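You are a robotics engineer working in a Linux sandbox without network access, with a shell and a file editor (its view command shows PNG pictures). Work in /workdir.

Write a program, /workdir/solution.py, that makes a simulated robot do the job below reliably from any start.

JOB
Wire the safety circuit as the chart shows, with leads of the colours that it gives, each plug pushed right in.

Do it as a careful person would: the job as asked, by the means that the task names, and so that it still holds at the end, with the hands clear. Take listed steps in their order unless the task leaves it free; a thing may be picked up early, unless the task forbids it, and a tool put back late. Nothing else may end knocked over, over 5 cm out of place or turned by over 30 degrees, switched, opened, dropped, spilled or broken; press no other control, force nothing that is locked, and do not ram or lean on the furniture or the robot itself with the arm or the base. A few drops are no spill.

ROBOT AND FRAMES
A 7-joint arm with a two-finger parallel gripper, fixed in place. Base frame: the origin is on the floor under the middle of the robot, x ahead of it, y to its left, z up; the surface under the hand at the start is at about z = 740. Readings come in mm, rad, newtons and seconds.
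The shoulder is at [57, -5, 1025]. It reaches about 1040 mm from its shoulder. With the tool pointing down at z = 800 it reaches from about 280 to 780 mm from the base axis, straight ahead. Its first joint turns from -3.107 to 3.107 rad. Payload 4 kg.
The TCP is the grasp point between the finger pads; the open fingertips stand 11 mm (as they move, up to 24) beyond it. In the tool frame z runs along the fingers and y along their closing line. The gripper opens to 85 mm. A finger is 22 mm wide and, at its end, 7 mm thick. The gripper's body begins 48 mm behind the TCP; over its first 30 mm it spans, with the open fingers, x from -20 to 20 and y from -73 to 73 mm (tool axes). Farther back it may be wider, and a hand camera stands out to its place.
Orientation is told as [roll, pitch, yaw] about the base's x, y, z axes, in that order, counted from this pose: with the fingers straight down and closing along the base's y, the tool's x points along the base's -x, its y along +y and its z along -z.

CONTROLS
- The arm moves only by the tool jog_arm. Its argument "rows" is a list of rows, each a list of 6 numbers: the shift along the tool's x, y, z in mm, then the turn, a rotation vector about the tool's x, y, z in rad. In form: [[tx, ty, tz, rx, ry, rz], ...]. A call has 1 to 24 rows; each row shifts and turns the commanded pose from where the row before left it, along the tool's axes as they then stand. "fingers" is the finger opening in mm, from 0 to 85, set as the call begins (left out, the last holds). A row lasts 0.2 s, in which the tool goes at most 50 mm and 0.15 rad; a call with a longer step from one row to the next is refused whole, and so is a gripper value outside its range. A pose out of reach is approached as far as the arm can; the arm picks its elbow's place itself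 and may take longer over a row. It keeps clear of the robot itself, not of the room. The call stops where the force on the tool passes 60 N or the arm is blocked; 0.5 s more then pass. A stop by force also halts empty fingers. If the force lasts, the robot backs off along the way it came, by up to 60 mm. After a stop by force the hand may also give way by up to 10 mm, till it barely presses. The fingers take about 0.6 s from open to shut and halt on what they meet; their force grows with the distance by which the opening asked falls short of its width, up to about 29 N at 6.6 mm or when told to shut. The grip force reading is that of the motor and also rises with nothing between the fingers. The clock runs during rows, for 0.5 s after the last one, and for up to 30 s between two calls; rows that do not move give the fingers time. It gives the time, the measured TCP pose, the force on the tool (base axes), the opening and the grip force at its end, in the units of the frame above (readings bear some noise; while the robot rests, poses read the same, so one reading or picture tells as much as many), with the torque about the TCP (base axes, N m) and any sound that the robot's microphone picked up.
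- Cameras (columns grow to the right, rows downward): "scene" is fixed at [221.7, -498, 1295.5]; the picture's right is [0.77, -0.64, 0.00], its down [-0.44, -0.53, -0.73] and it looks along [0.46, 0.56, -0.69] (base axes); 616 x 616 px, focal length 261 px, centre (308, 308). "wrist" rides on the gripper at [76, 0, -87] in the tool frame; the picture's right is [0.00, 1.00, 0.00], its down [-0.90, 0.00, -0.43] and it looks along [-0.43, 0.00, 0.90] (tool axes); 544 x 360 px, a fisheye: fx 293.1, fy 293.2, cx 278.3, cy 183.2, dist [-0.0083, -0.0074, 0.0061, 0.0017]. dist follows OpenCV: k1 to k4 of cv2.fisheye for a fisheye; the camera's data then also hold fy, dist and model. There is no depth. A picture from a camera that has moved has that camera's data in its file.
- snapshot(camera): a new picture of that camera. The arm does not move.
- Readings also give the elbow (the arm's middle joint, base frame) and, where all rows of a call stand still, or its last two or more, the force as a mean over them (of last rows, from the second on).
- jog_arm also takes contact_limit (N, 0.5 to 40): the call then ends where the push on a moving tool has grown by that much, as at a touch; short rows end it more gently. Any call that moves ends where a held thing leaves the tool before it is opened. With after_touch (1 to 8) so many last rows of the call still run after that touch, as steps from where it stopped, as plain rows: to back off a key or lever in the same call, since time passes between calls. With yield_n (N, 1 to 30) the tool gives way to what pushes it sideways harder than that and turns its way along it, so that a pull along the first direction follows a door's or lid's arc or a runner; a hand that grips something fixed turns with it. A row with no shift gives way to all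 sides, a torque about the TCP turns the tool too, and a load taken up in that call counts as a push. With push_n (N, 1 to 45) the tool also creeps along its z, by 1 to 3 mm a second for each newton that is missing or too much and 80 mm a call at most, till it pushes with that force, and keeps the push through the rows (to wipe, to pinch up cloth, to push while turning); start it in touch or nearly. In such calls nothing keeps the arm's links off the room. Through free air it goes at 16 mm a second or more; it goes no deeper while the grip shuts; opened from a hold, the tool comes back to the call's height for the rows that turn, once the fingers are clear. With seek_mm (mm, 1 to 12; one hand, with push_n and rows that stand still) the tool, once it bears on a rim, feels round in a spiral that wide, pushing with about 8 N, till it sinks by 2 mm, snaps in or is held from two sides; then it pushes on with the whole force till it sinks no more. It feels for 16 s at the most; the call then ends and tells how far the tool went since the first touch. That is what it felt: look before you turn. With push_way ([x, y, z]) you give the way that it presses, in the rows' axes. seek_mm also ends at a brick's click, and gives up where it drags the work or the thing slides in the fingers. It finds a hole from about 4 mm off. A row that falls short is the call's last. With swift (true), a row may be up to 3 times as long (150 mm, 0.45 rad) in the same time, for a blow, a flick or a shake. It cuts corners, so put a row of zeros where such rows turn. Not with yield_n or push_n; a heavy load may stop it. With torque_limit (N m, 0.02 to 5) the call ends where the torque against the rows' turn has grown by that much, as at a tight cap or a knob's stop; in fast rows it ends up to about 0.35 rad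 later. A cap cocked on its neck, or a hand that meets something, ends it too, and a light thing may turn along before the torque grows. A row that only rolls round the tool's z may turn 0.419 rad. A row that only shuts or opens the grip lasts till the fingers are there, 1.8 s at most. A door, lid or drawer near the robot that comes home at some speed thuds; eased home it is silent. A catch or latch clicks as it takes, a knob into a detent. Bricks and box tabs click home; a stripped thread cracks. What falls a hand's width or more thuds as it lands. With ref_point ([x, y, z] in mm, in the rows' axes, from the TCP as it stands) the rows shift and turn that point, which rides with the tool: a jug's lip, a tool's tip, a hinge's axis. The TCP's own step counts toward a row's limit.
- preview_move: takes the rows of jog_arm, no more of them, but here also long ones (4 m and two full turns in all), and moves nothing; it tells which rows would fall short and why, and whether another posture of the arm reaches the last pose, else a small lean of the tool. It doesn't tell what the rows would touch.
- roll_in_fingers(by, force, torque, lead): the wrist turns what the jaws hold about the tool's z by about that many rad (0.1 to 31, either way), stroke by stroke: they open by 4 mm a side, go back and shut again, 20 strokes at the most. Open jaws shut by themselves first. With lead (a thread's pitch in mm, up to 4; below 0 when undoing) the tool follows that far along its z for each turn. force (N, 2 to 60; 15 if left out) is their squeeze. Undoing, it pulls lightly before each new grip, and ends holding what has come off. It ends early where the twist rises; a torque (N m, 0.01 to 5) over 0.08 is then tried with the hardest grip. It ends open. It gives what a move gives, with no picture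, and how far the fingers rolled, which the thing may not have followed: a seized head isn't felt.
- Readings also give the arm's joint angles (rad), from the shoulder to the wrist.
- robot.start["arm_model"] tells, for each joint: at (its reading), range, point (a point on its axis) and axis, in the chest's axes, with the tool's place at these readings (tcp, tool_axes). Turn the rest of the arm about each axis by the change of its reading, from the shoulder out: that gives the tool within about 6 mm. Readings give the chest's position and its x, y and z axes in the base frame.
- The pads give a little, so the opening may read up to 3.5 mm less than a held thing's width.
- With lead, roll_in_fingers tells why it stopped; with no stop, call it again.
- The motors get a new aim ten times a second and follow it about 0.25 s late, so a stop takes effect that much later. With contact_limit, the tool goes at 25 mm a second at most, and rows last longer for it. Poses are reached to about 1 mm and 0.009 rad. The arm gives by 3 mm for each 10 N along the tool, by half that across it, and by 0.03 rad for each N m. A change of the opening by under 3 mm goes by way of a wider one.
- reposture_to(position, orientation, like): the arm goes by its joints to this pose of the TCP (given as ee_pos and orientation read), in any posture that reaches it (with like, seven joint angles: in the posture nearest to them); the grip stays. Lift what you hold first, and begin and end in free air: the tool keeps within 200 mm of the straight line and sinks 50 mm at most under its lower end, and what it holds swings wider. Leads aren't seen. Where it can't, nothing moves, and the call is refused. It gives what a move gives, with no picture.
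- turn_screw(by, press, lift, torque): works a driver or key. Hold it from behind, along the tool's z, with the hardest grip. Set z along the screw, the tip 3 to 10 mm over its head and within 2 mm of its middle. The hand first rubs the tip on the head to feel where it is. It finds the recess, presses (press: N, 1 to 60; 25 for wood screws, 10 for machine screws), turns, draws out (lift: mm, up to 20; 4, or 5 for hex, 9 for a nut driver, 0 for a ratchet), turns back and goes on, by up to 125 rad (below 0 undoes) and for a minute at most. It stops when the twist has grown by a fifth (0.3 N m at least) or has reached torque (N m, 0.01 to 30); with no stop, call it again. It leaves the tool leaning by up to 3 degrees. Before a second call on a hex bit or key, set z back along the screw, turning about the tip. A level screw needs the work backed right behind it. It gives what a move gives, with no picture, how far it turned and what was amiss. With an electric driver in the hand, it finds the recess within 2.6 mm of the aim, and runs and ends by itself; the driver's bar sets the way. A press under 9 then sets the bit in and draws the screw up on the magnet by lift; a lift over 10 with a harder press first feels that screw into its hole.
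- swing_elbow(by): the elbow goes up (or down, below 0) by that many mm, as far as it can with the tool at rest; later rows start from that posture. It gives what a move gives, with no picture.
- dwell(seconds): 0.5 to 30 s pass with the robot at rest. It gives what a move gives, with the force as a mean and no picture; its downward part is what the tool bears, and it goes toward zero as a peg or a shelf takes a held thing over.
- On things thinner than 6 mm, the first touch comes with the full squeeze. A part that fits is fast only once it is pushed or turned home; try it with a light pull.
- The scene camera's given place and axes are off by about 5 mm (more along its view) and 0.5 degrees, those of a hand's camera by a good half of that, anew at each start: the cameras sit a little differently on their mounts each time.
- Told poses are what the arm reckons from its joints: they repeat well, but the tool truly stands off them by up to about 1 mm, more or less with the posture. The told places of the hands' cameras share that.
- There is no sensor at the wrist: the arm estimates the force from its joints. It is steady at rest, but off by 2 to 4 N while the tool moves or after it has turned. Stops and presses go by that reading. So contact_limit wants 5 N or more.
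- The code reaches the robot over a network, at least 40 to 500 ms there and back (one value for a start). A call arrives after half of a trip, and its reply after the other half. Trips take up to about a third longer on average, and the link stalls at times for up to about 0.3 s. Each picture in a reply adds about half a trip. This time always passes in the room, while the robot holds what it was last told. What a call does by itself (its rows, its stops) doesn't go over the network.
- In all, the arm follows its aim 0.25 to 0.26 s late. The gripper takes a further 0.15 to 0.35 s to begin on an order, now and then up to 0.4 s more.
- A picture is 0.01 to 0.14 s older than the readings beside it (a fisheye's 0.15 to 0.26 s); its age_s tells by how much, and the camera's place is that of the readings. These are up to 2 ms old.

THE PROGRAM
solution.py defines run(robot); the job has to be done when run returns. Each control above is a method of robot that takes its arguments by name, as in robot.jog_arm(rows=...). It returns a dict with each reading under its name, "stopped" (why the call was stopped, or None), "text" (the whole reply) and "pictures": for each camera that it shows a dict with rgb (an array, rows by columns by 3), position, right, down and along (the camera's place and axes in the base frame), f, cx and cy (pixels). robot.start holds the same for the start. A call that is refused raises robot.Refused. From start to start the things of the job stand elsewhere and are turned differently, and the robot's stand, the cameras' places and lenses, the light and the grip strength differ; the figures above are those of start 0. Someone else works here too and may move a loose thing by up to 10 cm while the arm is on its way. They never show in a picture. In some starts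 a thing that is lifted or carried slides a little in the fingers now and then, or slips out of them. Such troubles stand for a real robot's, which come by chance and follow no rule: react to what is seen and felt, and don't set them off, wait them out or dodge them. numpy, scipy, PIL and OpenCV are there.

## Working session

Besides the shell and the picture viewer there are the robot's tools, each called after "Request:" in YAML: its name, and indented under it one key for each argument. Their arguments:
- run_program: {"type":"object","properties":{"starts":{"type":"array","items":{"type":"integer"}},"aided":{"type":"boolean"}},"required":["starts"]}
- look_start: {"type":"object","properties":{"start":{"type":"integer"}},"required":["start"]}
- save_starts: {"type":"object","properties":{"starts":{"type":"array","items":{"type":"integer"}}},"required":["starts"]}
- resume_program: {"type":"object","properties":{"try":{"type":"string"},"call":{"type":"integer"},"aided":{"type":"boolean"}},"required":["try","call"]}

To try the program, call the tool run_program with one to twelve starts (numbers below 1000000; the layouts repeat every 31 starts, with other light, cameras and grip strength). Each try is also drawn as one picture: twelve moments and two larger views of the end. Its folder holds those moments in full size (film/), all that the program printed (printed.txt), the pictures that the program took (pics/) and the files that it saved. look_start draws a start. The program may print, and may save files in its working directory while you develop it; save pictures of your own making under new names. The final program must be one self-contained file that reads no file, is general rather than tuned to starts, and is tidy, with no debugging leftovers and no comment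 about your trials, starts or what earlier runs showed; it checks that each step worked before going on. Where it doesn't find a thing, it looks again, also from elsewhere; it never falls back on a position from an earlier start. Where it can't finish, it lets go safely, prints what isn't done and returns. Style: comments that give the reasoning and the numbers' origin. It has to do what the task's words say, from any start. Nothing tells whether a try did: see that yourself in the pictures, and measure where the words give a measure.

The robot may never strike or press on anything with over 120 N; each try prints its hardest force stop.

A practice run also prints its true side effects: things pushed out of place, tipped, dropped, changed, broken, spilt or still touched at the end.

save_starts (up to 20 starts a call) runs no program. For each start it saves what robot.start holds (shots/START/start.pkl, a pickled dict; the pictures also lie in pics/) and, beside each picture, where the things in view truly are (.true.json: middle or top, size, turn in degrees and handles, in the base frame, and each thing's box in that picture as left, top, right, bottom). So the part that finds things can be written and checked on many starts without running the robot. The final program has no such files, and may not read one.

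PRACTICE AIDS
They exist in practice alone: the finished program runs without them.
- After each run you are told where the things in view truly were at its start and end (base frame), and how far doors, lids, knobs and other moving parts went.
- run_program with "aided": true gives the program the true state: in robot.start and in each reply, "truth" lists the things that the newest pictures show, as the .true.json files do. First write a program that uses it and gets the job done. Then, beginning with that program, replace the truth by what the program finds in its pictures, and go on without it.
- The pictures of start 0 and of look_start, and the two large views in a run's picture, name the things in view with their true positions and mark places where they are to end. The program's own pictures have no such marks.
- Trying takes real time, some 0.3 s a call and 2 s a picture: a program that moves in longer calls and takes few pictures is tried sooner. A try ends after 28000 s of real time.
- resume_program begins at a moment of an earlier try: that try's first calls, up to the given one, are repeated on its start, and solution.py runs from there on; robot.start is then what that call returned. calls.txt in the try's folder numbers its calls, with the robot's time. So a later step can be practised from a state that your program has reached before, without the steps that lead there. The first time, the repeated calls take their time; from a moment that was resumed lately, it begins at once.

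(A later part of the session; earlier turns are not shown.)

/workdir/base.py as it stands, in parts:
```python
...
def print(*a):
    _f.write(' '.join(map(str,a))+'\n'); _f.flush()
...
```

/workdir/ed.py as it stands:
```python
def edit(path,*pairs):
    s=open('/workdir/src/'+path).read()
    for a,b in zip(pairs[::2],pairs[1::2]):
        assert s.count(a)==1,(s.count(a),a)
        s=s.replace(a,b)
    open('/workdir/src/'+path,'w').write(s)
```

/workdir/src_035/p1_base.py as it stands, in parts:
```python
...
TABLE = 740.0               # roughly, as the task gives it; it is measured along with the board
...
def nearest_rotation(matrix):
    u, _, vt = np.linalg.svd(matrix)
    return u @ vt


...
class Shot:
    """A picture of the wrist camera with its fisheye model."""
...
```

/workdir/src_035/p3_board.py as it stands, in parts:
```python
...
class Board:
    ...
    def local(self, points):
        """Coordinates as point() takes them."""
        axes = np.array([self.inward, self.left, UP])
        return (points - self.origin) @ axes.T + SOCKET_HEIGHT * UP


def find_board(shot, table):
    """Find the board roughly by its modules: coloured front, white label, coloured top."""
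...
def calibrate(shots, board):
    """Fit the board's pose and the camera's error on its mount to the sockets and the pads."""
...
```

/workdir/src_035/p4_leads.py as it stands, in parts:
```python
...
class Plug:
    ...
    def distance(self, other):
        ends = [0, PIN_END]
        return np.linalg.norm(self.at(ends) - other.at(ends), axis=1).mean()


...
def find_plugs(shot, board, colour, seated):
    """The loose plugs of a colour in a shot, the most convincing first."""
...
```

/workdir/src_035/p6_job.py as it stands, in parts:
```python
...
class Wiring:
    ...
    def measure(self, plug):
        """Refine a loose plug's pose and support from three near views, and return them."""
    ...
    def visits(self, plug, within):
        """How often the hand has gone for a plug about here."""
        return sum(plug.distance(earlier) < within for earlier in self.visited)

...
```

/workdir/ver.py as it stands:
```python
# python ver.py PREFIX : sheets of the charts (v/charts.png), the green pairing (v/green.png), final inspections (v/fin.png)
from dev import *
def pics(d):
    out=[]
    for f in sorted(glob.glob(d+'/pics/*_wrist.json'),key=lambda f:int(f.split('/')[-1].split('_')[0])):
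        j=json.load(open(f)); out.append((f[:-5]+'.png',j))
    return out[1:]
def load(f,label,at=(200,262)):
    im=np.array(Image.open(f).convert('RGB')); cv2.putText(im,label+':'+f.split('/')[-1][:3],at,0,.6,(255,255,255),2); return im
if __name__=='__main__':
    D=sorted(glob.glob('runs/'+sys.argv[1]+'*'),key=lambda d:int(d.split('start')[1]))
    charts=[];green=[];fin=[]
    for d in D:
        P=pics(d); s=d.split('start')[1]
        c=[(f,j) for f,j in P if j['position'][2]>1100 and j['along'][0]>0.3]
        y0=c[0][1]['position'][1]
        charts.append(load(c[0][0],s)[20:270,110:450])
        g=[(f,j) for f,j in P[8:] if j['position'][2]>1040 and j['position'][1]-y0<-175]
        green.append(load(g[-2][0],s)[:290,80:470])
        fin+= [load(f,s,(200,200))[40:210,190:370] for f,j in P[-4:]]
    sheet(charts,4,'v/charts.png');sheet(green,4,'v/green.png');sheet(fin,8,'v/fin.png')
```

View /workdir/v/g698.png

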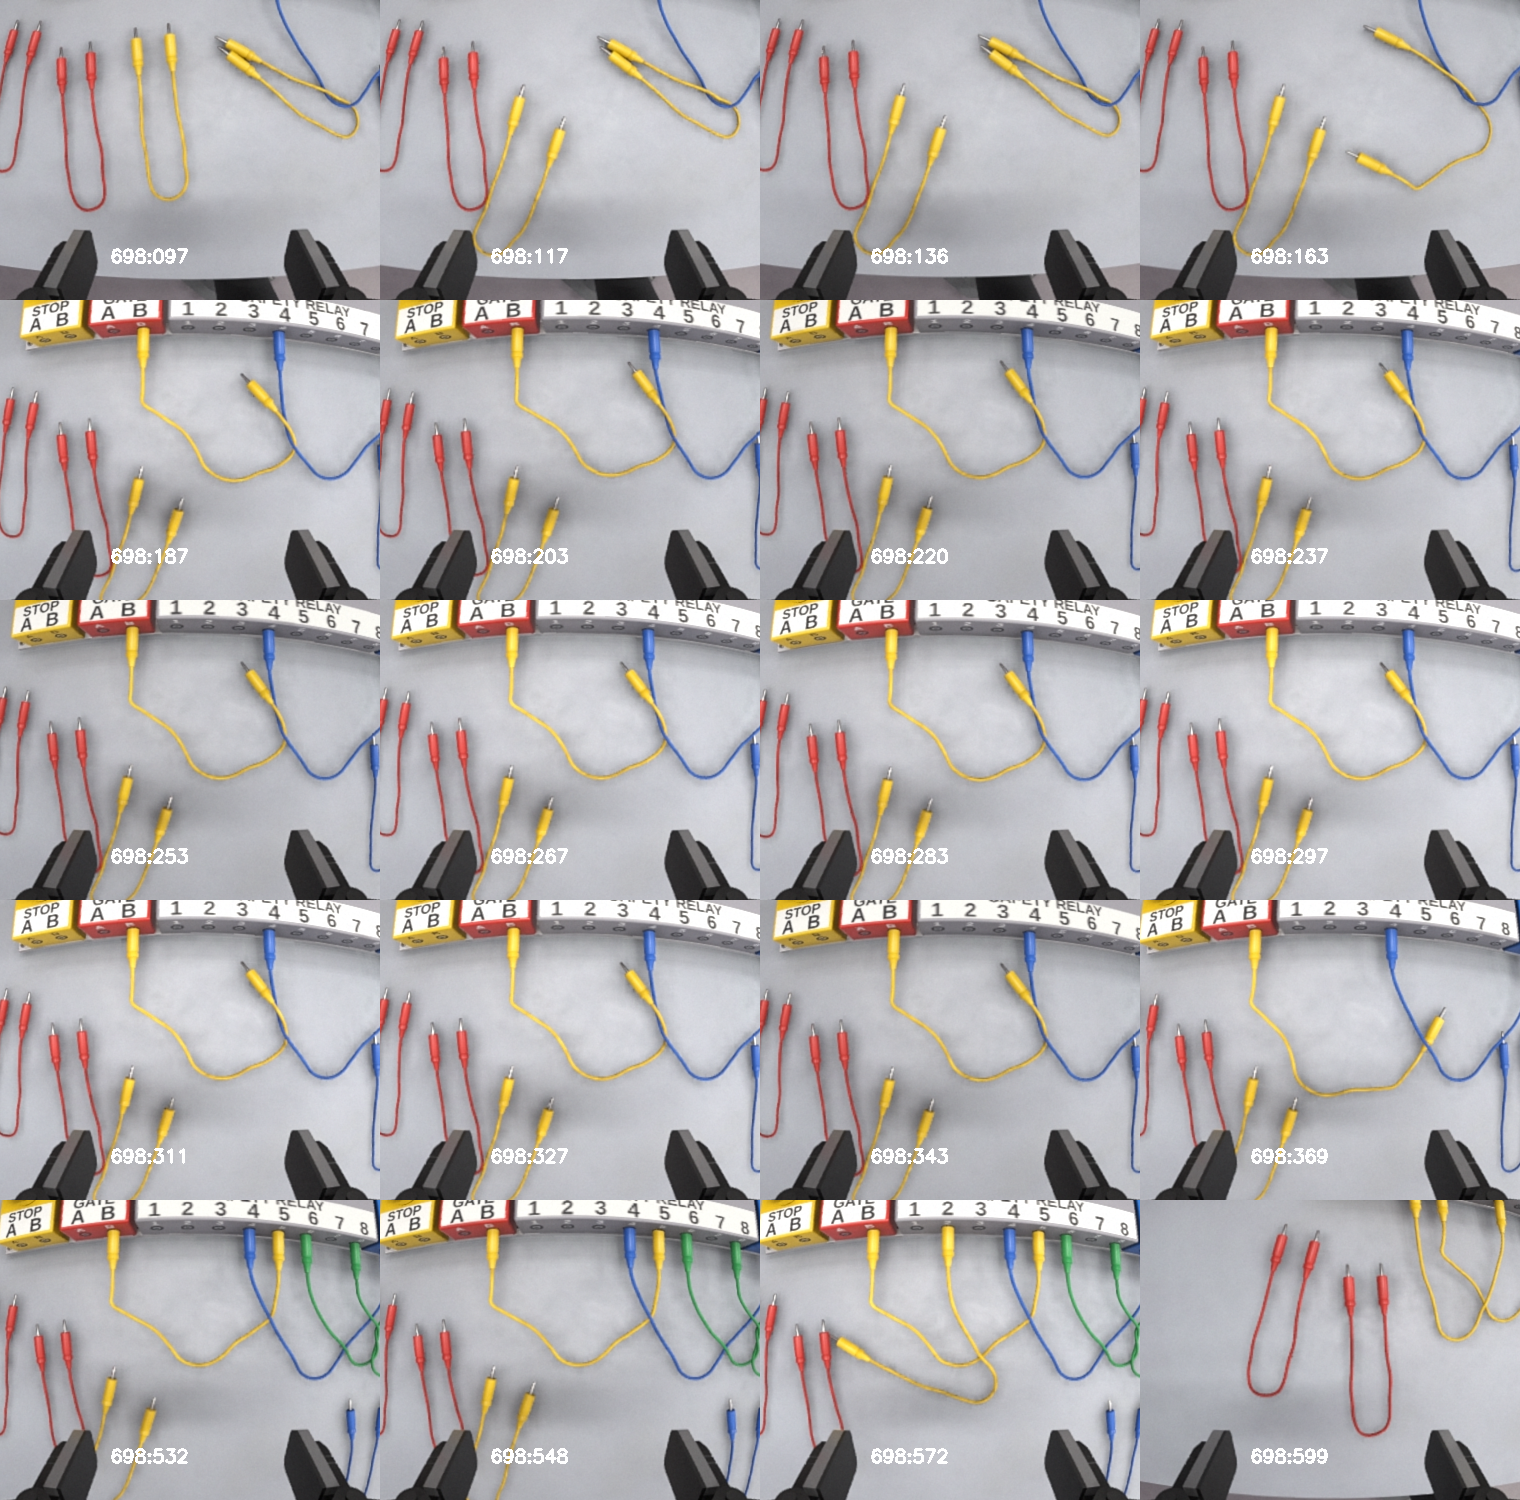

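```bash
cd /workdir && sed -n 258,302p src/p6_job.py; cat src/p5_grasp.py
```

```text
                return
            # Nearer to its plugs, a made wire goes slack and drops off.
            slack = np.clip(-BARREL_END - board.local(arm.position)[0], 0, 50)
            arm.move(arm.position + slack * board.inward, step=10)

    def visits(self, plug, within):
        """How often the hand has gone for a plug about here."""
        return sum(plug.distance(earlier) < within for earlier in self.visited)

    def take(self, plug, least_lean=0.0):
        """Grip a plug by its barrel. Returns the hold, or None if other things are in the way."""
        arm = self.arm
        shots = self.measure(plug) if plug.socket is None else []
        if plug.socket is not None:
            return self.unplug(plug)
        # What has once left the plug where it was is not tried twice in a row.
        again = self.visits(plug, 5) % 2
        nudged = self.visits(plug, 40) - self.visits(plug, 5)
        self.visited.append(Plug(plug.colour, plug.middle, plug.yaw))
        if not plug.support and not again:
            raise Setback("the plug is no longer where it was seen")
        # Held level later on, a plug that points up now leaves the fingers with less lean.
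        least_lean += plug.climb - 0.06
        leans = [lean for lean in self.LEANS if lean > least_lean] or self.LEANS[::-1]
        # Beyond 28 the fingers would meet the module before the plug is home.
        grasps = {along: self.plan_grasp(shots, plug.at(along), plug.yaw, PLUG_RADIUS, leans)
                  for along in range(18, 29, 2) if plug.support > 0.45}
        costs = {along: grasp.crowding + abs(along - 24)
                 for along, grasp in grasps.items() if grasp}
        grasp = grasps[min(costs, key=costs.get)] if costs else None
        dbg('GRASP', grasp and (min(costs, key=costs.get), 'opening', round(float(grasp.opening), 1), 'crowding', round(float(grasp.crowding)), 'lean', np.round(grasp.axes[2, :2], 2).tolist()))
        # A cable along one side makes up to 70, which the fingers mostly push away; one across
        # the barrel makes twice that. Where moving the plug has not helped, more is put up with.
        if grasp is None or (grasp.crowding > 70 + 40 * nudged) != again:
            return None
        self.close_on(grasp, PLUG_RADIUS)
        hold = Hold(plug, arm.position, arm.axes)
        # Lifted straight up, the pin would take along a cable that lies across it.
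        if place_fingers(shots, plug.at(PIN_END - 11), plug.yaw, PLUG_RADIUS)[2] > 5:
            dbg('UNHOOK')
            back = arm.position - 22 * heading(plug.yaw) + 3 * UP
            arm.move(back, step=11, contact_limit=self.SNAG)
        return hold

    def unplug(self, plug):
# ---------------------------------------------------------------- planning a grasp

# Boxes round what the hand must not touch, as Board.point() counts: least and greatest corner.
OBSTACLES = np.array([
    [(-8, -334, 0), (90, 334, 4)],          # base plate
    [(0, -316, 0), (82, 316, 60)],          # modules
    [(36, 246, 0), (86, 298, 116)],         # stop button
    [(38, 155, 0), (86, 215, 97)],          # gate switch
    [(38, -295, 0), (86, -165, 97)],        # reset button and lamp
    [(95, -335, 0), (300, 335, 100)],       # the chart, which leans back, in two steps
    [(150, -335, 0), (300, 335, 270)]], float)


def hand_hull(gap):
    """Points on the hand's underside, in the tool's axes."""
    def ring(xs, ys, z):
        return [(x, side * y, z) for x in xs for y in ys for side in (1, -1)]

    half = gap / 2
    return np.array(
        ring((-11, 0, 11), (half, half + FINGER_THICKNESS), FINGER_TIP - 13 * (gap / OPEN) ** 2)
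        + ring((-13, 0, 13), (half + 14,), 3) + ring((-18, 0, 18), (half + 24, half + 34), -25)
        + ring((-20, 0, 20), range(13, 74, 20), -48)                    # the gripper's body
        + ring((-54, -38, 38), (0, 20, 40), -73)
        + ring((62,), (0, 25), -90) + ring((85,), (0, 25), -80)         # the camera
        + ring((98,), (0, 25), -100))


def clearance(board, seated, position, axes, gap):
    """The hand's distance from the board, the chart and the seated plugs."""
    plugs = [[(-BARREL_END, SOCKET_LEFT[plug.socket] - PLUG_RADIUS, 0),
              (0, SOCKET_LEFT[plug.socket] + PLUG_RADIUS, SOCKET_HEIGHT + PLUG_RADIUS)]
             for plug in seated]
    boxes = np.concatenate([OBSTACLES, np.reshape(plugs, (-1, 2, 3))])
    points = board.local(position + hand_hull(gap) @ axes.T)[:, None]
    outside = np.maximum(np.maximum(boxes[:, 0] - points, points - boxes[:, 1]), 0)
    return np.linalg.norm(outside, axis=-1).min()


@dataclass
class Grasp:
    position: np.ndarray
    axes: np.ndarray
    opening: float
    crowding: float     # how much of other leads is under or between the fingers, in square mm


def clutter(shots, points):
    """For a level grid of points: which have a lead at them, and which have one over them."""
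    def coloured(places, widen=1):
        """Whether these places have the same colour in all the shots that show them."""
        views = [shot.flatten([cv2.dilate(np.maximum(cover, shot.hidden), np.ones((widen, widen)))
                               for cover in shot.cover.values()],
                              places.reshape(len(places), -1, 3), outside=1.0) for shot in shots]
        return (np.min(views, axis=0) > 0.5).any(axis=0).reshape(places.shape[:-1])

    heights = np.arange(-6, 42, 1.5)
    space = points + heights[:, None, None, None] * UP
    low, high = space[heights < 10], space[heights > 10]
    # Leads that lie side by side line up in the shots just as one that hangs over them would.
    behind = [eye + (high - eye) * (points[0, 0, 2] - eye[2]) / (high[..., 2:] - eye[2])
              for eye in (shot.origin for shot in shots)]
    lined_up = np.all([coloured(places, widen=7) for places in behind], axis=0)
    return coloured(low).any(axis=0), (coloured(high) & ~lined_up).any(axis=0)


def place_fingers(shots, centre, yaw, radius):
    """Where the fingers best come down beside something round that lies along yaw.

    Returns the point midway between them, their opening, and the crowding.
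    """
    cell = 0.5
    along = np.arange(-FINGER_HALF_WIDTH - 1, FINGER_HALF_WIDTH + 2)
    aside = np.arange(0, radius + 18, cell)
    play = np.arange(0.5, 9, cell)[:, None]
    # What is under a finger's outer edge is pushed away; what is farther in gets pinched.
    harm = np.clip(1 - (aside - radius - play) / (FINGER_THICKNESS + 2), 0, 1)
    chosen, crowding = [], 0.0
    for way in (heading(yaw + np.pi / 2), heading(yaw - np.pi / 2)):
        lying, hanging = clutter(shots, grid(centre, heading(yaw), along, way, aside))
        taken = harm @ (hanging | (lying & (aside > radius + 1.5))).sum(axis=0) * cell
        # 5 mm of play is ample for the errors of the picture and of the arm together.
        best = np.argmin(taken + 1.5 * (play[:, 0] - 5) ** 2)
        chosen.append(centre + (radius + play[best]) * way)
        crowding += taken[best]
    return np.mean(chosen, axis=0), np.linalg.norm(chosen[0] - chosen[1]), crowding


def can_face(point, yaw):
    """Whether the last joint's range lets the hand take this yaw over that point."""
    return abs(wrap(yaw - bearing(point))) < 2.2


def over_floor(centre, axes, opening, floor):
    """The TCP's place with the fingertips round centre, but their lowest corner not below floor."""
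    corner = np.abs(axes[2, :2]) @ [FINGER_HALF_WIDTH, opening / 2 + FINGER_THICKNESS]
    beyond = min((centre[2] - floor - corner) / -axes[2, 2], 6)
    return centre - (FINGER_TIP - beyond) * axes[:, 2]


class Hold:
    """Where a plug sits in the tool's axes. The flat pads set it midway and square between them."""

    def __init__(self, plug, position, axes):
        self.colour = plug.colour
        self._place(plug, position, axes)

    def _place(self, plug, position, axes):
        self.middle = (plug.middle - position) @ axes * [1, 0, 1]
        self.axis = unit(plug.axis @ axes * [1, 0, 1])

    def plug_pose(self, position, axes):
        axis = axes @ self.axis
        return Plug(self.colour, position + axes @ self.middle, bearing(axis), np.arcsin(axis[2]))

    @property
    def lean(self):
        """The fingers' lean that has the plug level."""
        return np.arctan2(self.axis[2], self.axis[0])

    def tool_pose(self, tip, yaw):
        """The tool's pose that has the plug level, pointing along yaw, and its pin's end at tip."""
        axes = hand_axes(yaw, self.lean)
        return tip - axes @ (self.middle + (PIN_END - BARREL_MIDDLE) * self.axis), axes

    def check(self, shot, board):
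        """Correct the hold if a shot shows that the plug has slid or swivelled along the pads."""
        expected = self.plug_pose(*shot.tool)
        aside = heading(expected.yaw + np.pi / 2)
        points = grid(expected.at(0), expected.axis, np.arange(-14, 58, 0.6),
                      aside, np.arange(-8, 8.1, 0.8)).reshape(-1, 3)
        pixels, rays = shot.project(points), unit(points - shot.origin)
        own = sample(shot.cover[self.colour], pixels)
        # Deep shade tells nothing about colour.
        weight = np.clip(sample(shot.value, pixels) / 25 - 1, 0, 1)
        weight[behind_board(shot, board, points)] = 0

        def moved(x):
            # When the cable pulls its rear down, a plug swivels about the pads' front edge.
            sunk = x[3] * (FINGER_HALF_WIDTH - self.middle[0])
            middle = expected.middle + x[:3] @ [expected.axis, aside, UP] - sunk * UP
            return Plug(self.colour, middle, expected.yaw, expected.climb + x[3])

        def misfit(x):
            # A rise looks much like a swivel, but the pads leave little room for it.
            return weight @ (silhouette(moved(x), shot.origin, rays) - own) ** 2 + 3 * x[2] ** 2

        def lacking(plug):
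            return weight @ np.maximum(silhouette(plug, shot.origin, rays) - own, 0) ** 2

        guess = min((np.array([slid, 0, 0, swivel]) for slid in range(-12, 13, 3)
                     for swivel in np.arange(-0.6, 0.8, 0.15)), key=misfit)
        simplex = guess + np.vstack([np.zeros(4), np.diag([1.5, 0.5, 1, 0.08])])
        fit = minimize(misfit, guess, method="Nelder-Mead",
                       options={"initial_simplex": simplex, "maxfev": 150})
        seen = moved(fit.x)
        dbg('INHAND', (seen.middle - expected.middle), 'tip', seen.at(PIN_END) - expected.at(PIN_END), 'climb', np.degrees(seen.climb), 'yaw', np.degrees(seen.yaw), 'support', fit.fun / misfit(np.zeros(4)), 'centre', seen.at(29.5))
        inside = weight * silhouette(seen, shot.origin, rays)
        if inside @ own < 0.4 * inside.sum():
            raise Setback("the fingers hold something other than the plug")
        # One picture places the pin to about 0.7 mm, so only thrice that counts as a slide.
        # Surplus colour may be some cable's; it is lacking colour that proves the plug has moved.
        if (np.linalg.norm(seen.at(PIN_END) - expected.at(PIN_END)) > 2
                and lacking(seen) < 0.5 * lacking(expected)):
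            dbg('SLID')
            self._place(seen, *shot.tool)
```

```bash
cd /workdir && sed -n 165,345p runs/039_start698/calls.txt | awk '{printf "%s:%s:%s  ", $1,$2,substr($4,1,4)} END{print ""}'; cat mk.sh; cat src/hook.py
```

```text
165:325.8:jog_  166:327.7:jog_  167:332.7:jog_  168:335.2:jog_  169:335.5:snap  170:339.1:jog_  171:339.3:snap  172:342.1:jog_  173:342.3:snap  174:344.4:jog_  175:344.7:snap  176:347.3:jog_  177:350.0:jog_  178:351.1:jog_  179:352.3:jog_  180:353.8:jog_  181:356.2:jog_  182:358.0:jog_  183:363.0:jog_  184:365.4:jog_  185:365.7:snap  186:369.3:jog_  187:369.5:snap  188:372.3:jog_  189:372.5:snap  190:374.6:jog_  191:374.9:snap  192:377.6:jog_  193:380.2:jog_  194:381.3:jog_  195:382.5:jog_  196:384.8:jog_  197:386.6:jog_  198:391.5:jog_  199:393.8:jog_  200:394.1:snap  201:397.9:jog_  202:398.1:snap  203:400.9:jog_  204:401.1:snap  205:403.2:jog_  206:403.5:snap  207:406.1:jog_  208:408.8:jog_  209:410.1:jog_  210:411.2:jog_  211:413.6:jog_  212:415.4:jog_  213:420.3:jog_  214:422.7:jog_  215:422.9:snap  216:426.7:jog_  217:426.9:snap  218:429.7:jog_  219:429.9:snap  220:432.0:jog_  221:432.3:snap  222:435.1:jog_  223:437.7:jog_  224:439.7:jog_  225:441.4:jog_  226:446.5:jog_  227:448.9:jog_  228:449.1:snap  229:452.9:jog_  230:453.1:snap  231:455.9:jog_  232:456.1:snap  233:458.2:jog_  234:458.5:snap  235:461.3:jog_  236:464.0:jog_  237:465.1:jog_  238:466.3:jog_  239:468.7:jog_  240:470.4:jog_  241:475.3:jog_  242:477.7:jog_  243:478.0:snap  244:481.9:jog_  245:482.1:snap  246:484.9:jog_  247:485.1:snap  248:487.2:jog_  249:487.5:snap  250:490.3:jog_  251:493.1:jog_  252:495.5:jog_  253:497.2:jog_  254:502.3:jog_  255:504.6:jog_  256:504.9:snap  257:508.9:jog_  258:509.1:snap  259:511.9:jog_  260:512.1:snap  261:514.2:jog_  262:514.5:snap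  263:517.5:jog_  264:520.4:jog_  265:522.8:jog_  266:524.6:jog_  267:529.6:jog_  268:532.0:jog_  269:532.2:snap  270:536.2:jog_  271:536.4:snap  272:539.1:jog_  273:539.4:snap  274:541.5:jog_  275:541.8:snap  276:544.6:jog_  277:547.3:jog_  278:548.4:jog_  279:549.6:jog_  280:552.0:jog_  281:553.7:jog_  282:558.7:jog_  283:561.1:jog_  284:561.3:snap  285:565.3:jog_  286:565.6:snap  287:568.3:jog_  288:568.5:snap  289:570.7:jog_  290:570.9:snap  291:573.6:jog_  292:576.3:jog_  293:577.4:jog_  294:578.6:jog_  295:580.8:jog_  296:582.5:jog_  297:587.4:jog_  298:589.8:jog_  299:590.0:snap  300:593.9:jog_  301:594.1:snap  302:596.8:jog_  303:597.1:snap  304:599.2:jog_  305:599.5:snap  306:603.8:jog_  307:604.0:snap  308:606.7:jog_  309:607.0:snap  310:609.1:jog_  311:609.4:snap  312:612.1:jog_  313:614.7:jog_  314:616.3:jog_  315:617.2:jog_  316:619.0:jog_  317:623.4:jog_  318:625.1:jog_  319:626.6:jog_  320:628.6:jog_  321:633.5:jog_  322:636.7:jog_  323:636.9:snap  324:640.6:jog_  325:640.8:snap  326:643.6:jog_  327:643.8:snap  328:645.9:jog_  329:646.2:snap  330:648.7:jog_  331:651.4:jog_  332:652.9:jog_  333:654.9:jog_  334:663.0:jog_  335:663.3:snap  336:664.7:jog_  337:665.9:jog_  338:667.0:jog_  339:669.0:jog_  340:671.3:jog_  341:672.3:jog_  342:673.8:jog_  343:675.6:jog_  344:677.3:jog_  345:677.6:snap  
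#!/bin/bash
# ./mk.sh [final] ; EXTRA=file appends a test run()
if [ "$1" = final ]; then cat src/p*.py | grep -v '^\s*dbg(' > solution.py; else cat src/p*.py $EXTRA src/hook.py > solution.py; fi
python -m py_compile solution.py && wc -l solution.py


# ===== development hook
import pickle as _pk, time as _tm
_log = open('log.txt', 'w'); _rec = open('rec.pkl', 'wb'); _now = [0, 0]
def dbg(*a):
    _log.write('[%d %.0f] ' % tuple(_now) + ' '.join(str(np.round(x, 2).tolist()) if isinstance(x, (np.ndarray, float, np.floating)) else str(x) for x in a) + '\n'); _log.flush()
class _Spy:
    def __init__(s, r):
        s._r = r; s.start = r.start; s.Refused = r.Refused
        _pk.dump(('start', {}, dict(r.start)), _rec)
    def __getattr__(s, n):
        def f(**k):
            try: r = getattr(s._r, n)(**k)
            except s.Refused as e:
                dbg('REFUSED', n, e); _now[0] += 1; _pk.dump((n, k, {'refused': str(e)}), _rec); raise
            _now[0] += 1; _now[1] = r.get('time', _now[1])
            _pk.dump((n, k, dict(r)), _rec); _rec.flush()
            if 'ee_pos' in r:
                dbg('  .', n[:3], len(k.get('rows', [])), {a: b for a, b in k.items() if a not in ('rows', 'like')} or '', r['ee_pos'], r['orientation'], 'F', r['ft_force'], 'g', r['finger_gap'], 'j7', r['joint angles'][6], r.get('heard') or '', r['stopped'] or '')
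            return r
        return f
_run = run
def run(robot):
    t = _tm.time(); c = _tm.process_time()
    _run(_Spy(robot))
    dbg('END real', _tm.time() - t, 'cpu', _tm.process_time() - c)
```

```bash
cd /workdir && grep -n "def distance" -B32 -A8 src/p4_leads.py; grep -n "visited\|visits" src/*.py
```

```text
1-# ---------------------------------------------------------------- plugs and cables
2-
3-@dataclass(eq=False)
4-class Plug:
5-    colour: str
6-    middle: np.ndarray          # of the barrel
7-    yaw: float                  # where the pin points
8-    climb: float = 0.0
9-    socket: int = None          # the one that it sits in
10-    home: bool = False          # whether it is pushed right in
11-    support: float = 0.0        # the share of its outline that the pictures showed
12-    cable: np.ndarray = None    # points along its cable, from the boot on
13-    twin: "Plug" = None         # the plug at the cable's other end
14-
15-    @property
16-    def axis(self):
17-        return heading(self.yaw, self.climb)
18-
19-    def at(self, along):
20-        return self.middle + np.multiply.outer(np.asarray(along) - BARREL_MIDDLE, self.axis)
21-
22-    def take_pose(self, other):
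23-        self.middle, self.yaw, self.climb = other.middle, other.yaw, other.climb
24-        self.socket, self.home = other.socket, other.home
25-
26:    def distance(self, other):
27-        ends = [0, PIN_END]
28-        return np.linalg.norm(self.at(ends) - other.at(ends), axis=1).mean()
29-
30-
31-def seated_plug(board, colour, socket, out=0.0):
32-    middle = board.sockets[socket] - (BARREL_END - BARREL_MIDDLE + out) * board.inward
33-    return Plug(colour, middle, board.yaw, socket=socket)
34-
src/p6_job.py:20:        self.visited = []       # where plugs lay when the hand went for them
src/p6_job.py:263:    def visits(self, plug, within):
src/p6_job.py:265:        return sum(plug.distance(earlier) < within for earlier in self.visited)
src/p6_job.py:274:        again = self.visits(plug, 5) % 2
src/p6_job.py:275:        nudged = self.visits(plug, 40) - self.visits(plug, 5)
src/p6_job.py:276:        self.visited.append(Plug(plug.colour, plug.middle, plug.yaw))
src/p6_job.py:423:        twin, visits = plug.twin, self.visits(plug, 25)
src/p6_job.py:425:        by_twin = visits % 2 if twin.socket is None else not visits % 3
src/p6_job.py:429:        if (visits - 1) % 4 > 1:
src/p6_job.py:583:        movable = [plug for plug in covered(wire) if self.visits(plug, 25) < 5]
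```

```bash
cd /workdir && cat dev.py; sed -n 1,184p src/p1_base.py | sed -n 20,150p
```

```text
import glob,pickle,sys,json
from PIL import Image
for f in sorted(glob.glob('/workdir/src/p*.py')): exec(compile(open(f).read(),f,'exec'))
def dbg(*a): print(*[np.round(x,2).tolist() if isinstance(x,(np.ndarray,float,np.floating)) else x for x in a])
def rec(run):
    out=[];f=open(f'/workdir/runs/{run}/rec.pkl','rb')
    while True:
        try: out.append(pickle.load(f))
        except EOFError: return out
def shots_of(run,err=np.zeros(6),only=None):
    out={};M=[];cam=None
    for i,(n,k,r) in enumerate(rec(run)):
        if 'ee_pos' in r:
            last=r;A=Rotation.from_euler('xyz',r['orientation']).as_matrix()*[-1,1,-1];p=np.array(r['ee_pos'])
            if cam is None: cam=(r['pictures']['wrist']['position']-p)@A
        if n=='snapshot' and k['camera']=='wrist':
            d=r['pictures']['wrist'];C=nearest_rotation([d['right'],d['down'],d['along']]);M.append(C@A)
            if only is not None and i not in only: continue
            B=C.T@nearest_rotation(np.sum(M,0));s=Shot(d,(p+B@cam,C),(p,B),err);s.truth=r.get('truth');s.gap=last['finger_gap'];out[i]=s
    return out
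def calib(run):
    l=[x for x in open(f'/workdir/runs/{run}/log.txt') if ' CAL ' in x][-1];v=eval(l.split(' CAL ')[1]);return Board(v[:3],v[3]),np.array(v[4:])
def sheet(ims,cols,name='v/a.png',scale=1):
    h=max(i.shape[0] for i in ims);w=max(i.shape[1] for i in ims)
    W=np.zeros((h*-(-len(ims)//cols),w*cols,3),np.uint8)
    for k,i in enumerate(ims):
        if i.ndim==2:i=np.dstack([i]*3)
        W[k//cols*h:k//cols*h+i.shape[0],k%cols*w:k%cols*w+i.shape[1]]=np.clip(i,0,255)
    if scale!=1:W=cv2.resize(W,None,fx=scale,fy=scale,interpolation=cv2.INTER_AREA if scale<1 else cv2.INTER_CUBIC)
    Image.fromarray(W).save('/workdir/'+name)
BGR={'red':(255,255,0),'yellow':(255,0,255),'blue':(0,255,255),'green':(255,128,0)}
def draw(s,plugs=(),curves=(),k=2):
    im=cv2.resize(s.rgb,None,fx=k,fy=k,interpolation=cv2.INTER_CUBIC).clip(0,255).astype(np.uint8)
    px=lambda P:np.round((s.project(P)+.5)*k-.5).astype(np.int32)
    for p in plugs:
        for q in px(outline(p,s.origin)[0]): cv2.circle(im,tuple(q.tolist()),1 if k>2 else 0,BGR[p.colour],-1)
        cv2.circle(im,tuple(px(p.at(PIN_END)).tolist()),2,BGR[p.colour],-1)
    for i,c in enumerate(curves): cv2.polylines(im,[px(c)],False,[(255,255,255),(0,0,0)][i%2],1)
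    return im
from scipy.spatial.transform import Rotation

# The shapes below were measured in calibrated pictures of the wrist camera.

# The board: its sockets from left to right, and how far left of its middle each one is.
SOCKET_NAMES = ["STOP A", "STOP B", "GATE A", "GATE B", *"12345678",
                "RESET A", "RESET B", "LAMP A", "LAMP B"]
SOCKET_LEFT = np.array([289, 255, 202, 168, 119, 85, 51, 17,
                        -17, -51, -85, -119, -168, -202, -255, -289], float)
SOCKET_HEIGHT = 34.0        # over the table
MODULE_HEIGHT = 60.0
BOARD_HALF_WIDTH = 332.0    # of its base plate
MODULE_LEFT = {"yellow": 272, "red": 185, "blue": -185, "green": -272}

# A plug, along its axis from where the cable enters: boot, barrel, pin.
BARREL_START, BARREL_END, PIN_END = 10.0, 43.0, 59.0
BARREL_MIDDLE = (BARREL_START + BARREL_END) / 2
PLUG_RADIUS = 6.5
CABLE_RADIUS = 2.0
CABLE_LENGTH = 337.0
CABLE_STEP = 5.0            # between the points of a traced cable

# Hue (degrees) and saturation of the leads, once the table is balanced to grey.
COLOURS = {"red": (3, 0.68), "yellow": (44, 0.73), "blue": (219, 0.64), "green": (133, 0.54)}

# The arm, from its arm_model, and the gripper.
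WRIST_TO_TCP = 310.0
WRIST_NEAREST = 258.0       # to the shoulder; at 243 the elbow is at its limit
WRIST_FARTHEST = 712.0      # at 735 the elbow is straight
FINGER_TIP = 24.1           # beyond the TCP when nearly shut, found by touching the table
FINGER_HALF_WIDTH = 11.0
FINGER_THICKNESS = 7.0
OPEN = 85
LOOK_DOWN = 0.44            # the lean at which the camera looks straight down

TABLE = 740.0               # roughly, as the task gives it; it is measured along with the board
UP = np.array([0.0, 0.0, 1.0])


class Setback(Exception):
    """A step did not work, but may after a fresh look."""


class GiveUp(Exception):
    """The job cannot go on."""


def unit(v):
    return v / np.maximum(np.linalg.norm(v, axis=-1, keepdims=True), 1e-9)


def wrap(angle):
    return (angle + np.pi) % (2 * np.pi) - np.pi


def heading(yaw, climb=0.0):
    return np.array([np.cos(yaw) * np.cos(climb), np.sin(yaw) * np.cos(climb), np.sin(climb)])


def bearing(direction):
    return np.arctan2(direction[1], direction[0])


def hand_axes(yaw, lean, roll=0.0):
    """The tool's axes as columns, with the camera on the side that yaw points to.

    With lean the fingers point ahead of straight down; roll turns them about that level heading.
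    """
    return Rotation.from_euler("yxz", [-lean, roll, yaw]).as_matrix() @ np.diag([1.0, -1.0, -1.0])


def nearest_rotation(matrix):
    u, _, vt = np.linalg.svd(matrix)
    return u @ vt


def sample(image, uv, outside=0.0):
    """Bilinear samples of a one-channel image at (column, row) places."""
    return ndimage.map_coordinates(image, [uv[..., 1], uv[..., 0]], order=1, cval=outside)


def peak_offset(before, peak, after):
    """Where the parabola through three neighbouring samples has its top."""
    return (before - after) / (2 * min(before - 2 * peak + after, -1e-9))


# ---------------------------------------------------------------- pictures

class Shot:
    """A picture of the wrist camera with its fisheye model."""

    def __init__(self, data, camera, tool, mount_error):
        self.rgb = np.asarray(data["rgb"], np.float32)
        self.value = self.rgb.max(axis=2)
        self.tool = tool
        self.focal = np.array([data["f"], data.get("fy", data["f"])])
        self.centre = np.array([data["cx"], data["cy"]])
        self.distortion = np.array([*data["dist"][::-1], 1.0])
        self.told_origin, self.told_axes = camera
        self.correct(mount_error)
        self.cover = self._colour_cover()
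        self.coloured = sum(self.cover.values())
        # The gripper is black and has no fine parts.
        dark = (self.value < 0.42 * np.median(self.value)) & (self.coloured < 0.5)
        self.hidden = ndimage.binary_dilation(ndimage.binary_opening(dark, iterations=4),
                                              iterations=8).astype(np.float32)

    def correct(self, mount_error):
        """Apply the camera's shift and turn on its mount (six numbers, in its own axes)."""
        self.origin = self.told_origin + mount_error[:3] @ self.told_axes
        self.axes = Rotation.from_rotvec(mount_error[3:]).as_matrix() @ self.told_axes

    def _colour_cover(self):
        """For each lead colour, the share of each pixel that has this colour."""
        grey = (self.value - self.rgb.min(axis=2) < 0.25 * self.value) & (self.value > 70)
        cast = np.median(unit(self.rgb[grey]), axis=0) if grey.any() else np.ones(3)
        balanced = (self.rgb * cast.mean() / cast).astype(np.float32)
        hue, saturation, value = cv2.split(cv2.cvtColor(balanced, cv2.COLOR_RGB2HSV))
        # Near black, saturation is only grain.
        saturation *= np.minimum(value / 45, 1)
        cover = {}
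        for name, (own_hue, own_saturation) in COLOURS.items():
            near = np.clip((24 - np.abs((hue - own_hue + 180) % 360 - 180)) / 8, 0, 1)
            cover[name] = near * np.clip((saturation - 0.08) / (own_saturation - 0.14), 0, 1)
        return cover

    def project(self, points):
        q = (np.asarray(points, float) - self.origin) @ self.axes.T
        radius = np.maximum(np.hypot(q[..., 0], q[..., 1]), 1e-9)
        angle = np.arctan2(radius, q[..., 2])
        bent = angle * np.polyval(self.distortion, angle ** 2)
```

```bash
cd /workdir && cat > t698.py <<'E'
from ver import *
d='runs/039_start698'
P=pics(d)
def shot(f,j,err=np.zeros(6)):
    data=dict(j); data['rgb']=np.array(Image.open(f).convert('RGB'))
    C=nearest_rotation([j['right'],j['down'],j['along']])
    return Shot(data,(np.array(j['position'],float),C),None,err)
num=lambda f:int(f.split('/')[-1][:3])
first=shot(*P[0]); b=find_board(first,TABLE)
board,err=calibrate([first]+[shot(*p) for p in P[1:6]],b)
print(board.origin,err)
idx={num(f):i for i,(f,j) in enumerate(P)}
class W(Wiring):
    def __init__(s): s.board=board; s.leads={}; s.visited=[]
    def views_of(s,*a): return s.S
w=W(); full=[]
for n in [187,203,220,237,253,267,283,297,311,327]:
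    i=idx[n]; w.S=[shot(*p,err) for p in P[i+1:i+4]]
    c=find_plugs(w.S[-1],board,'yellow',[])
    p=min(c,key=lambda q:np.linalg.norm(board.local(q.middle)[:2]-[-60,35]))
    w.measure(p)
    print(n,'climb',round(np.degrees(p.climb),1),'visits5 as is',w.visits(p,5),'with climb',sum(p.distance(e)<5 for e in full))
    w.visited.append(Plug(p.colour,p.middle,p.yaw)); full.append(Plug(p.colour,p.middle,p.yaw,p.climb))
E
python t698.py | grep -v MEASURE
```

```text
Traceback (most recent call last):
  File "/workdir/t698.py", line 10, in <module>
    board,err=calibrate([first]+[shot(*p) for p in P[1:6]],b)
              ~~~~~~~~~^^^^^^^^^^^^^^^^^^^^^^^^^^^^^^^^^^^^^^
  File "/workdir/src/p3_board.py", line 95, in calibrate
    pad_points, pad_pixels, pad_normals = find_pad_edges(shots)
                                          ~~~~~~~~~~~~~~^^^^^^^
  File "/workdir/src/p3_board.py", line 77, in find_pad_edges
    position, axes = shot.tool
    ^^^^^^^^^^^^^^
TypeError: cannot unpack non-iterable NoneType object
```

```bash
cd /workdir && python - <<'E'
s=open('t698.py').read()
s=s.replace("return Shot(data,(np.array(j['position'],float),C),None,err)","M=nearest_rotation([[0,1,0],[-0.9,0,-0.43],[-0.43,0,0.9]]); A=C.T@M; o=np.array(j['position'],float)\n    return Shot(data,(o,C),(o-A@[76,0,-87],A),err)")
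open('t698.py','w').write(s)
E
python t698.py | grep -v MEASURE
```

```text
[693.53184746  50.77478459 773.87148914] [-0.59720112 -1.78664506 -0.99830809  0.0061182   0.00234563 -0.00182913]
   found yellow [(1.97, [623.0, 86.0, 747.0], 41), (1.99, [465.0, 187.0, 746.0], -19), (1.96, [503.0, 234.0, 746.0], -16)]
   found yellow [(1.97, [623.0, 86.0, 747.0], 41), (1.99, [465.0, 187.0, 746.0], -19), (1.96, [503.0, 234.0, 746.0], -16)]
187 climb -15.3 visits5 as is 0 with climb 0
   found yellow [(1.98, [464.0, 187.0, 746.0], -18), (1.97, [634.0, 74.0, 747.0], 35), (1.96, [503.0, 234.0, 746.0], -16)]
   found yellow [(1.98, [464.0, 187.0, 746.0], -18), (1.97, [634.0, 74.0, 747.0], 35), (1.96, [503.0, 234.0, 746.0], -16)]
203 climb -6.0 visits5 as is 0 with climb 0
   found yellow [(1.99, [464.0, 187.0, 746.0], -19), (1.96, [503.0, 234.0, 746.0], -16), (1.93, [634.0, 76.0, 747.0], 35)]
   found yellow [(1.99, [464.0, 187.0, 746.0], -19), (1.96, [503.0, 234.0, 746.0], -16), (1.93, [634.0, 76.0, 747.0], 35)]
220 climb -9.7 visits5 as is 0 with climb 1
   found yellow [(1.99, [464.0, 187.0, 746.0], -18), (1.95, [503.0, 234.0, 746.0], -15), (1.92, [634.0, 76.0, 747.0], 36)]
   found yellow [(1.99, [464.0, 187.0, 746.0], -18), (1.95, [503.0, 234.0, 746.0], -15), (1.92, [634.0, 76.0, 747.0], 36)]
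237 climb -10.6 visits5 as is 0 with climb 2
   found yellow [(1.99, [464.0, 187.0, 746.0], -19), (1.95, [503.0, 234.0, 746.0], -16), (1.93, [634.0, 76.0, 747.0], 35)]
   found yellow [(1.99, [464.0, 187.0, 746.0], -19), (1.95, [503.0, 234.0, 746.0], -16), (1.93, [634.0, 76.0, 747.0], 35)]
253 climb -10.1 visits5 as is 0 with climb 3
   found yellow [(1.98, [464.0, 187.0, 746.0], -18), (1.96, [503.0, 234.0, 746.0], -16), (1.94, [634.0, 76.0, 747.0], 36)]
   found yellow [(1.98, [464.0, 187.0, 746.0], -18), (1.96, [503.0, 234.0, 746.0], -16), (1.94, [634.0, 76.0, 747.0], 36)]
267 climb -10.5 visits5 as is 0 with climb 4
   found yellow [(1.99, [464.0, 187.0, 746.0], -19), (1.95, [503.0, 234.0, 746.0], -16), (1.94, [634.0, 76.0, 747.0], 35)]
   found yellow [(1.99, [464.0, 187.0, 746.0], -19), (1.95, [503.0, 234.0, 746.0], -16), (1.94, [634.0, 76.0, 747.0], 35)]
283 climb -10.1 visits5 as is 0 with climb 5
   found yellow [(1.98, [464.0, 187.0, 746.0], -19), (1.96, [503.0, 234.0, 746.0], -17), (1.95, [634.0, 77.0, 747.0], 36)]
   found yellow [(1.98, [464.0, 187.0, 746.0], -19), (1.96, [503.0, 234.0, 746.0], -17), (1.95, [634.0, 77.0, 747.0], 36)]
297 climb -10.7 visits5 as is 0 with climb 6
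   found yellow [(1.99, [465.0, 187.0, 746.0], -19), (1.96, [504.0, 234.0, 746.0], -16), (1.93, [635.0, 77.0, 747.0], 35)]
   found yellow [(1.99, [465.0, 187.0, 746.0], -19), (1.96, [504.0, 234.0, 746.0], -16), (1.93, [635.0, 77.0, 747.0], 35)]
311 climb -10.2 visits5 as is 0 with climb 7
   found yellow [(1.99, [464.0, 187.0, 746.0], -19), (1.96, [503.0, 234.0, 746.0], -16), (1.91, [635.0, 77.0, 747.0], 36)]
   found yellow [(1.99, [464.0, 187.0, 746.0], -19), (1.96, [503.0, 234.0, 746.0], -16), (1.91, [635.0, 77.0, 747.0], 36)]
327 climb -9.7 visits5 as is 0 with climb 8
```

```bash
cd /workdir && python - <<'E'
from ed import edit
edit('p6_job.py',"self.visited.append(Plug(plug.colour, plug.middle, plug.yaw))","self.visited.append(Plug(plug.colour, plug.middle, plug.yaw, plug.climb))")
E
./mk.sh final && diff solution.py v/solution_035.py; cp solution.py v/solution_040.py; md5sum solution.py; python -c "print([s%31 for s in (698,822,833,806)])"
```

```text
1721 solution.py
1347c1347
<         self.visited.append(Plug(plug.colour, plug.middle, plug.yaw, plug.climb))
---
>         self.visited.append(Plug(plug.colour, plug.middle, plug.yaw))
241f5f2bd4b5ef68601499ce1c300eac  solution.py
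[16, 16, 27, 0]
```

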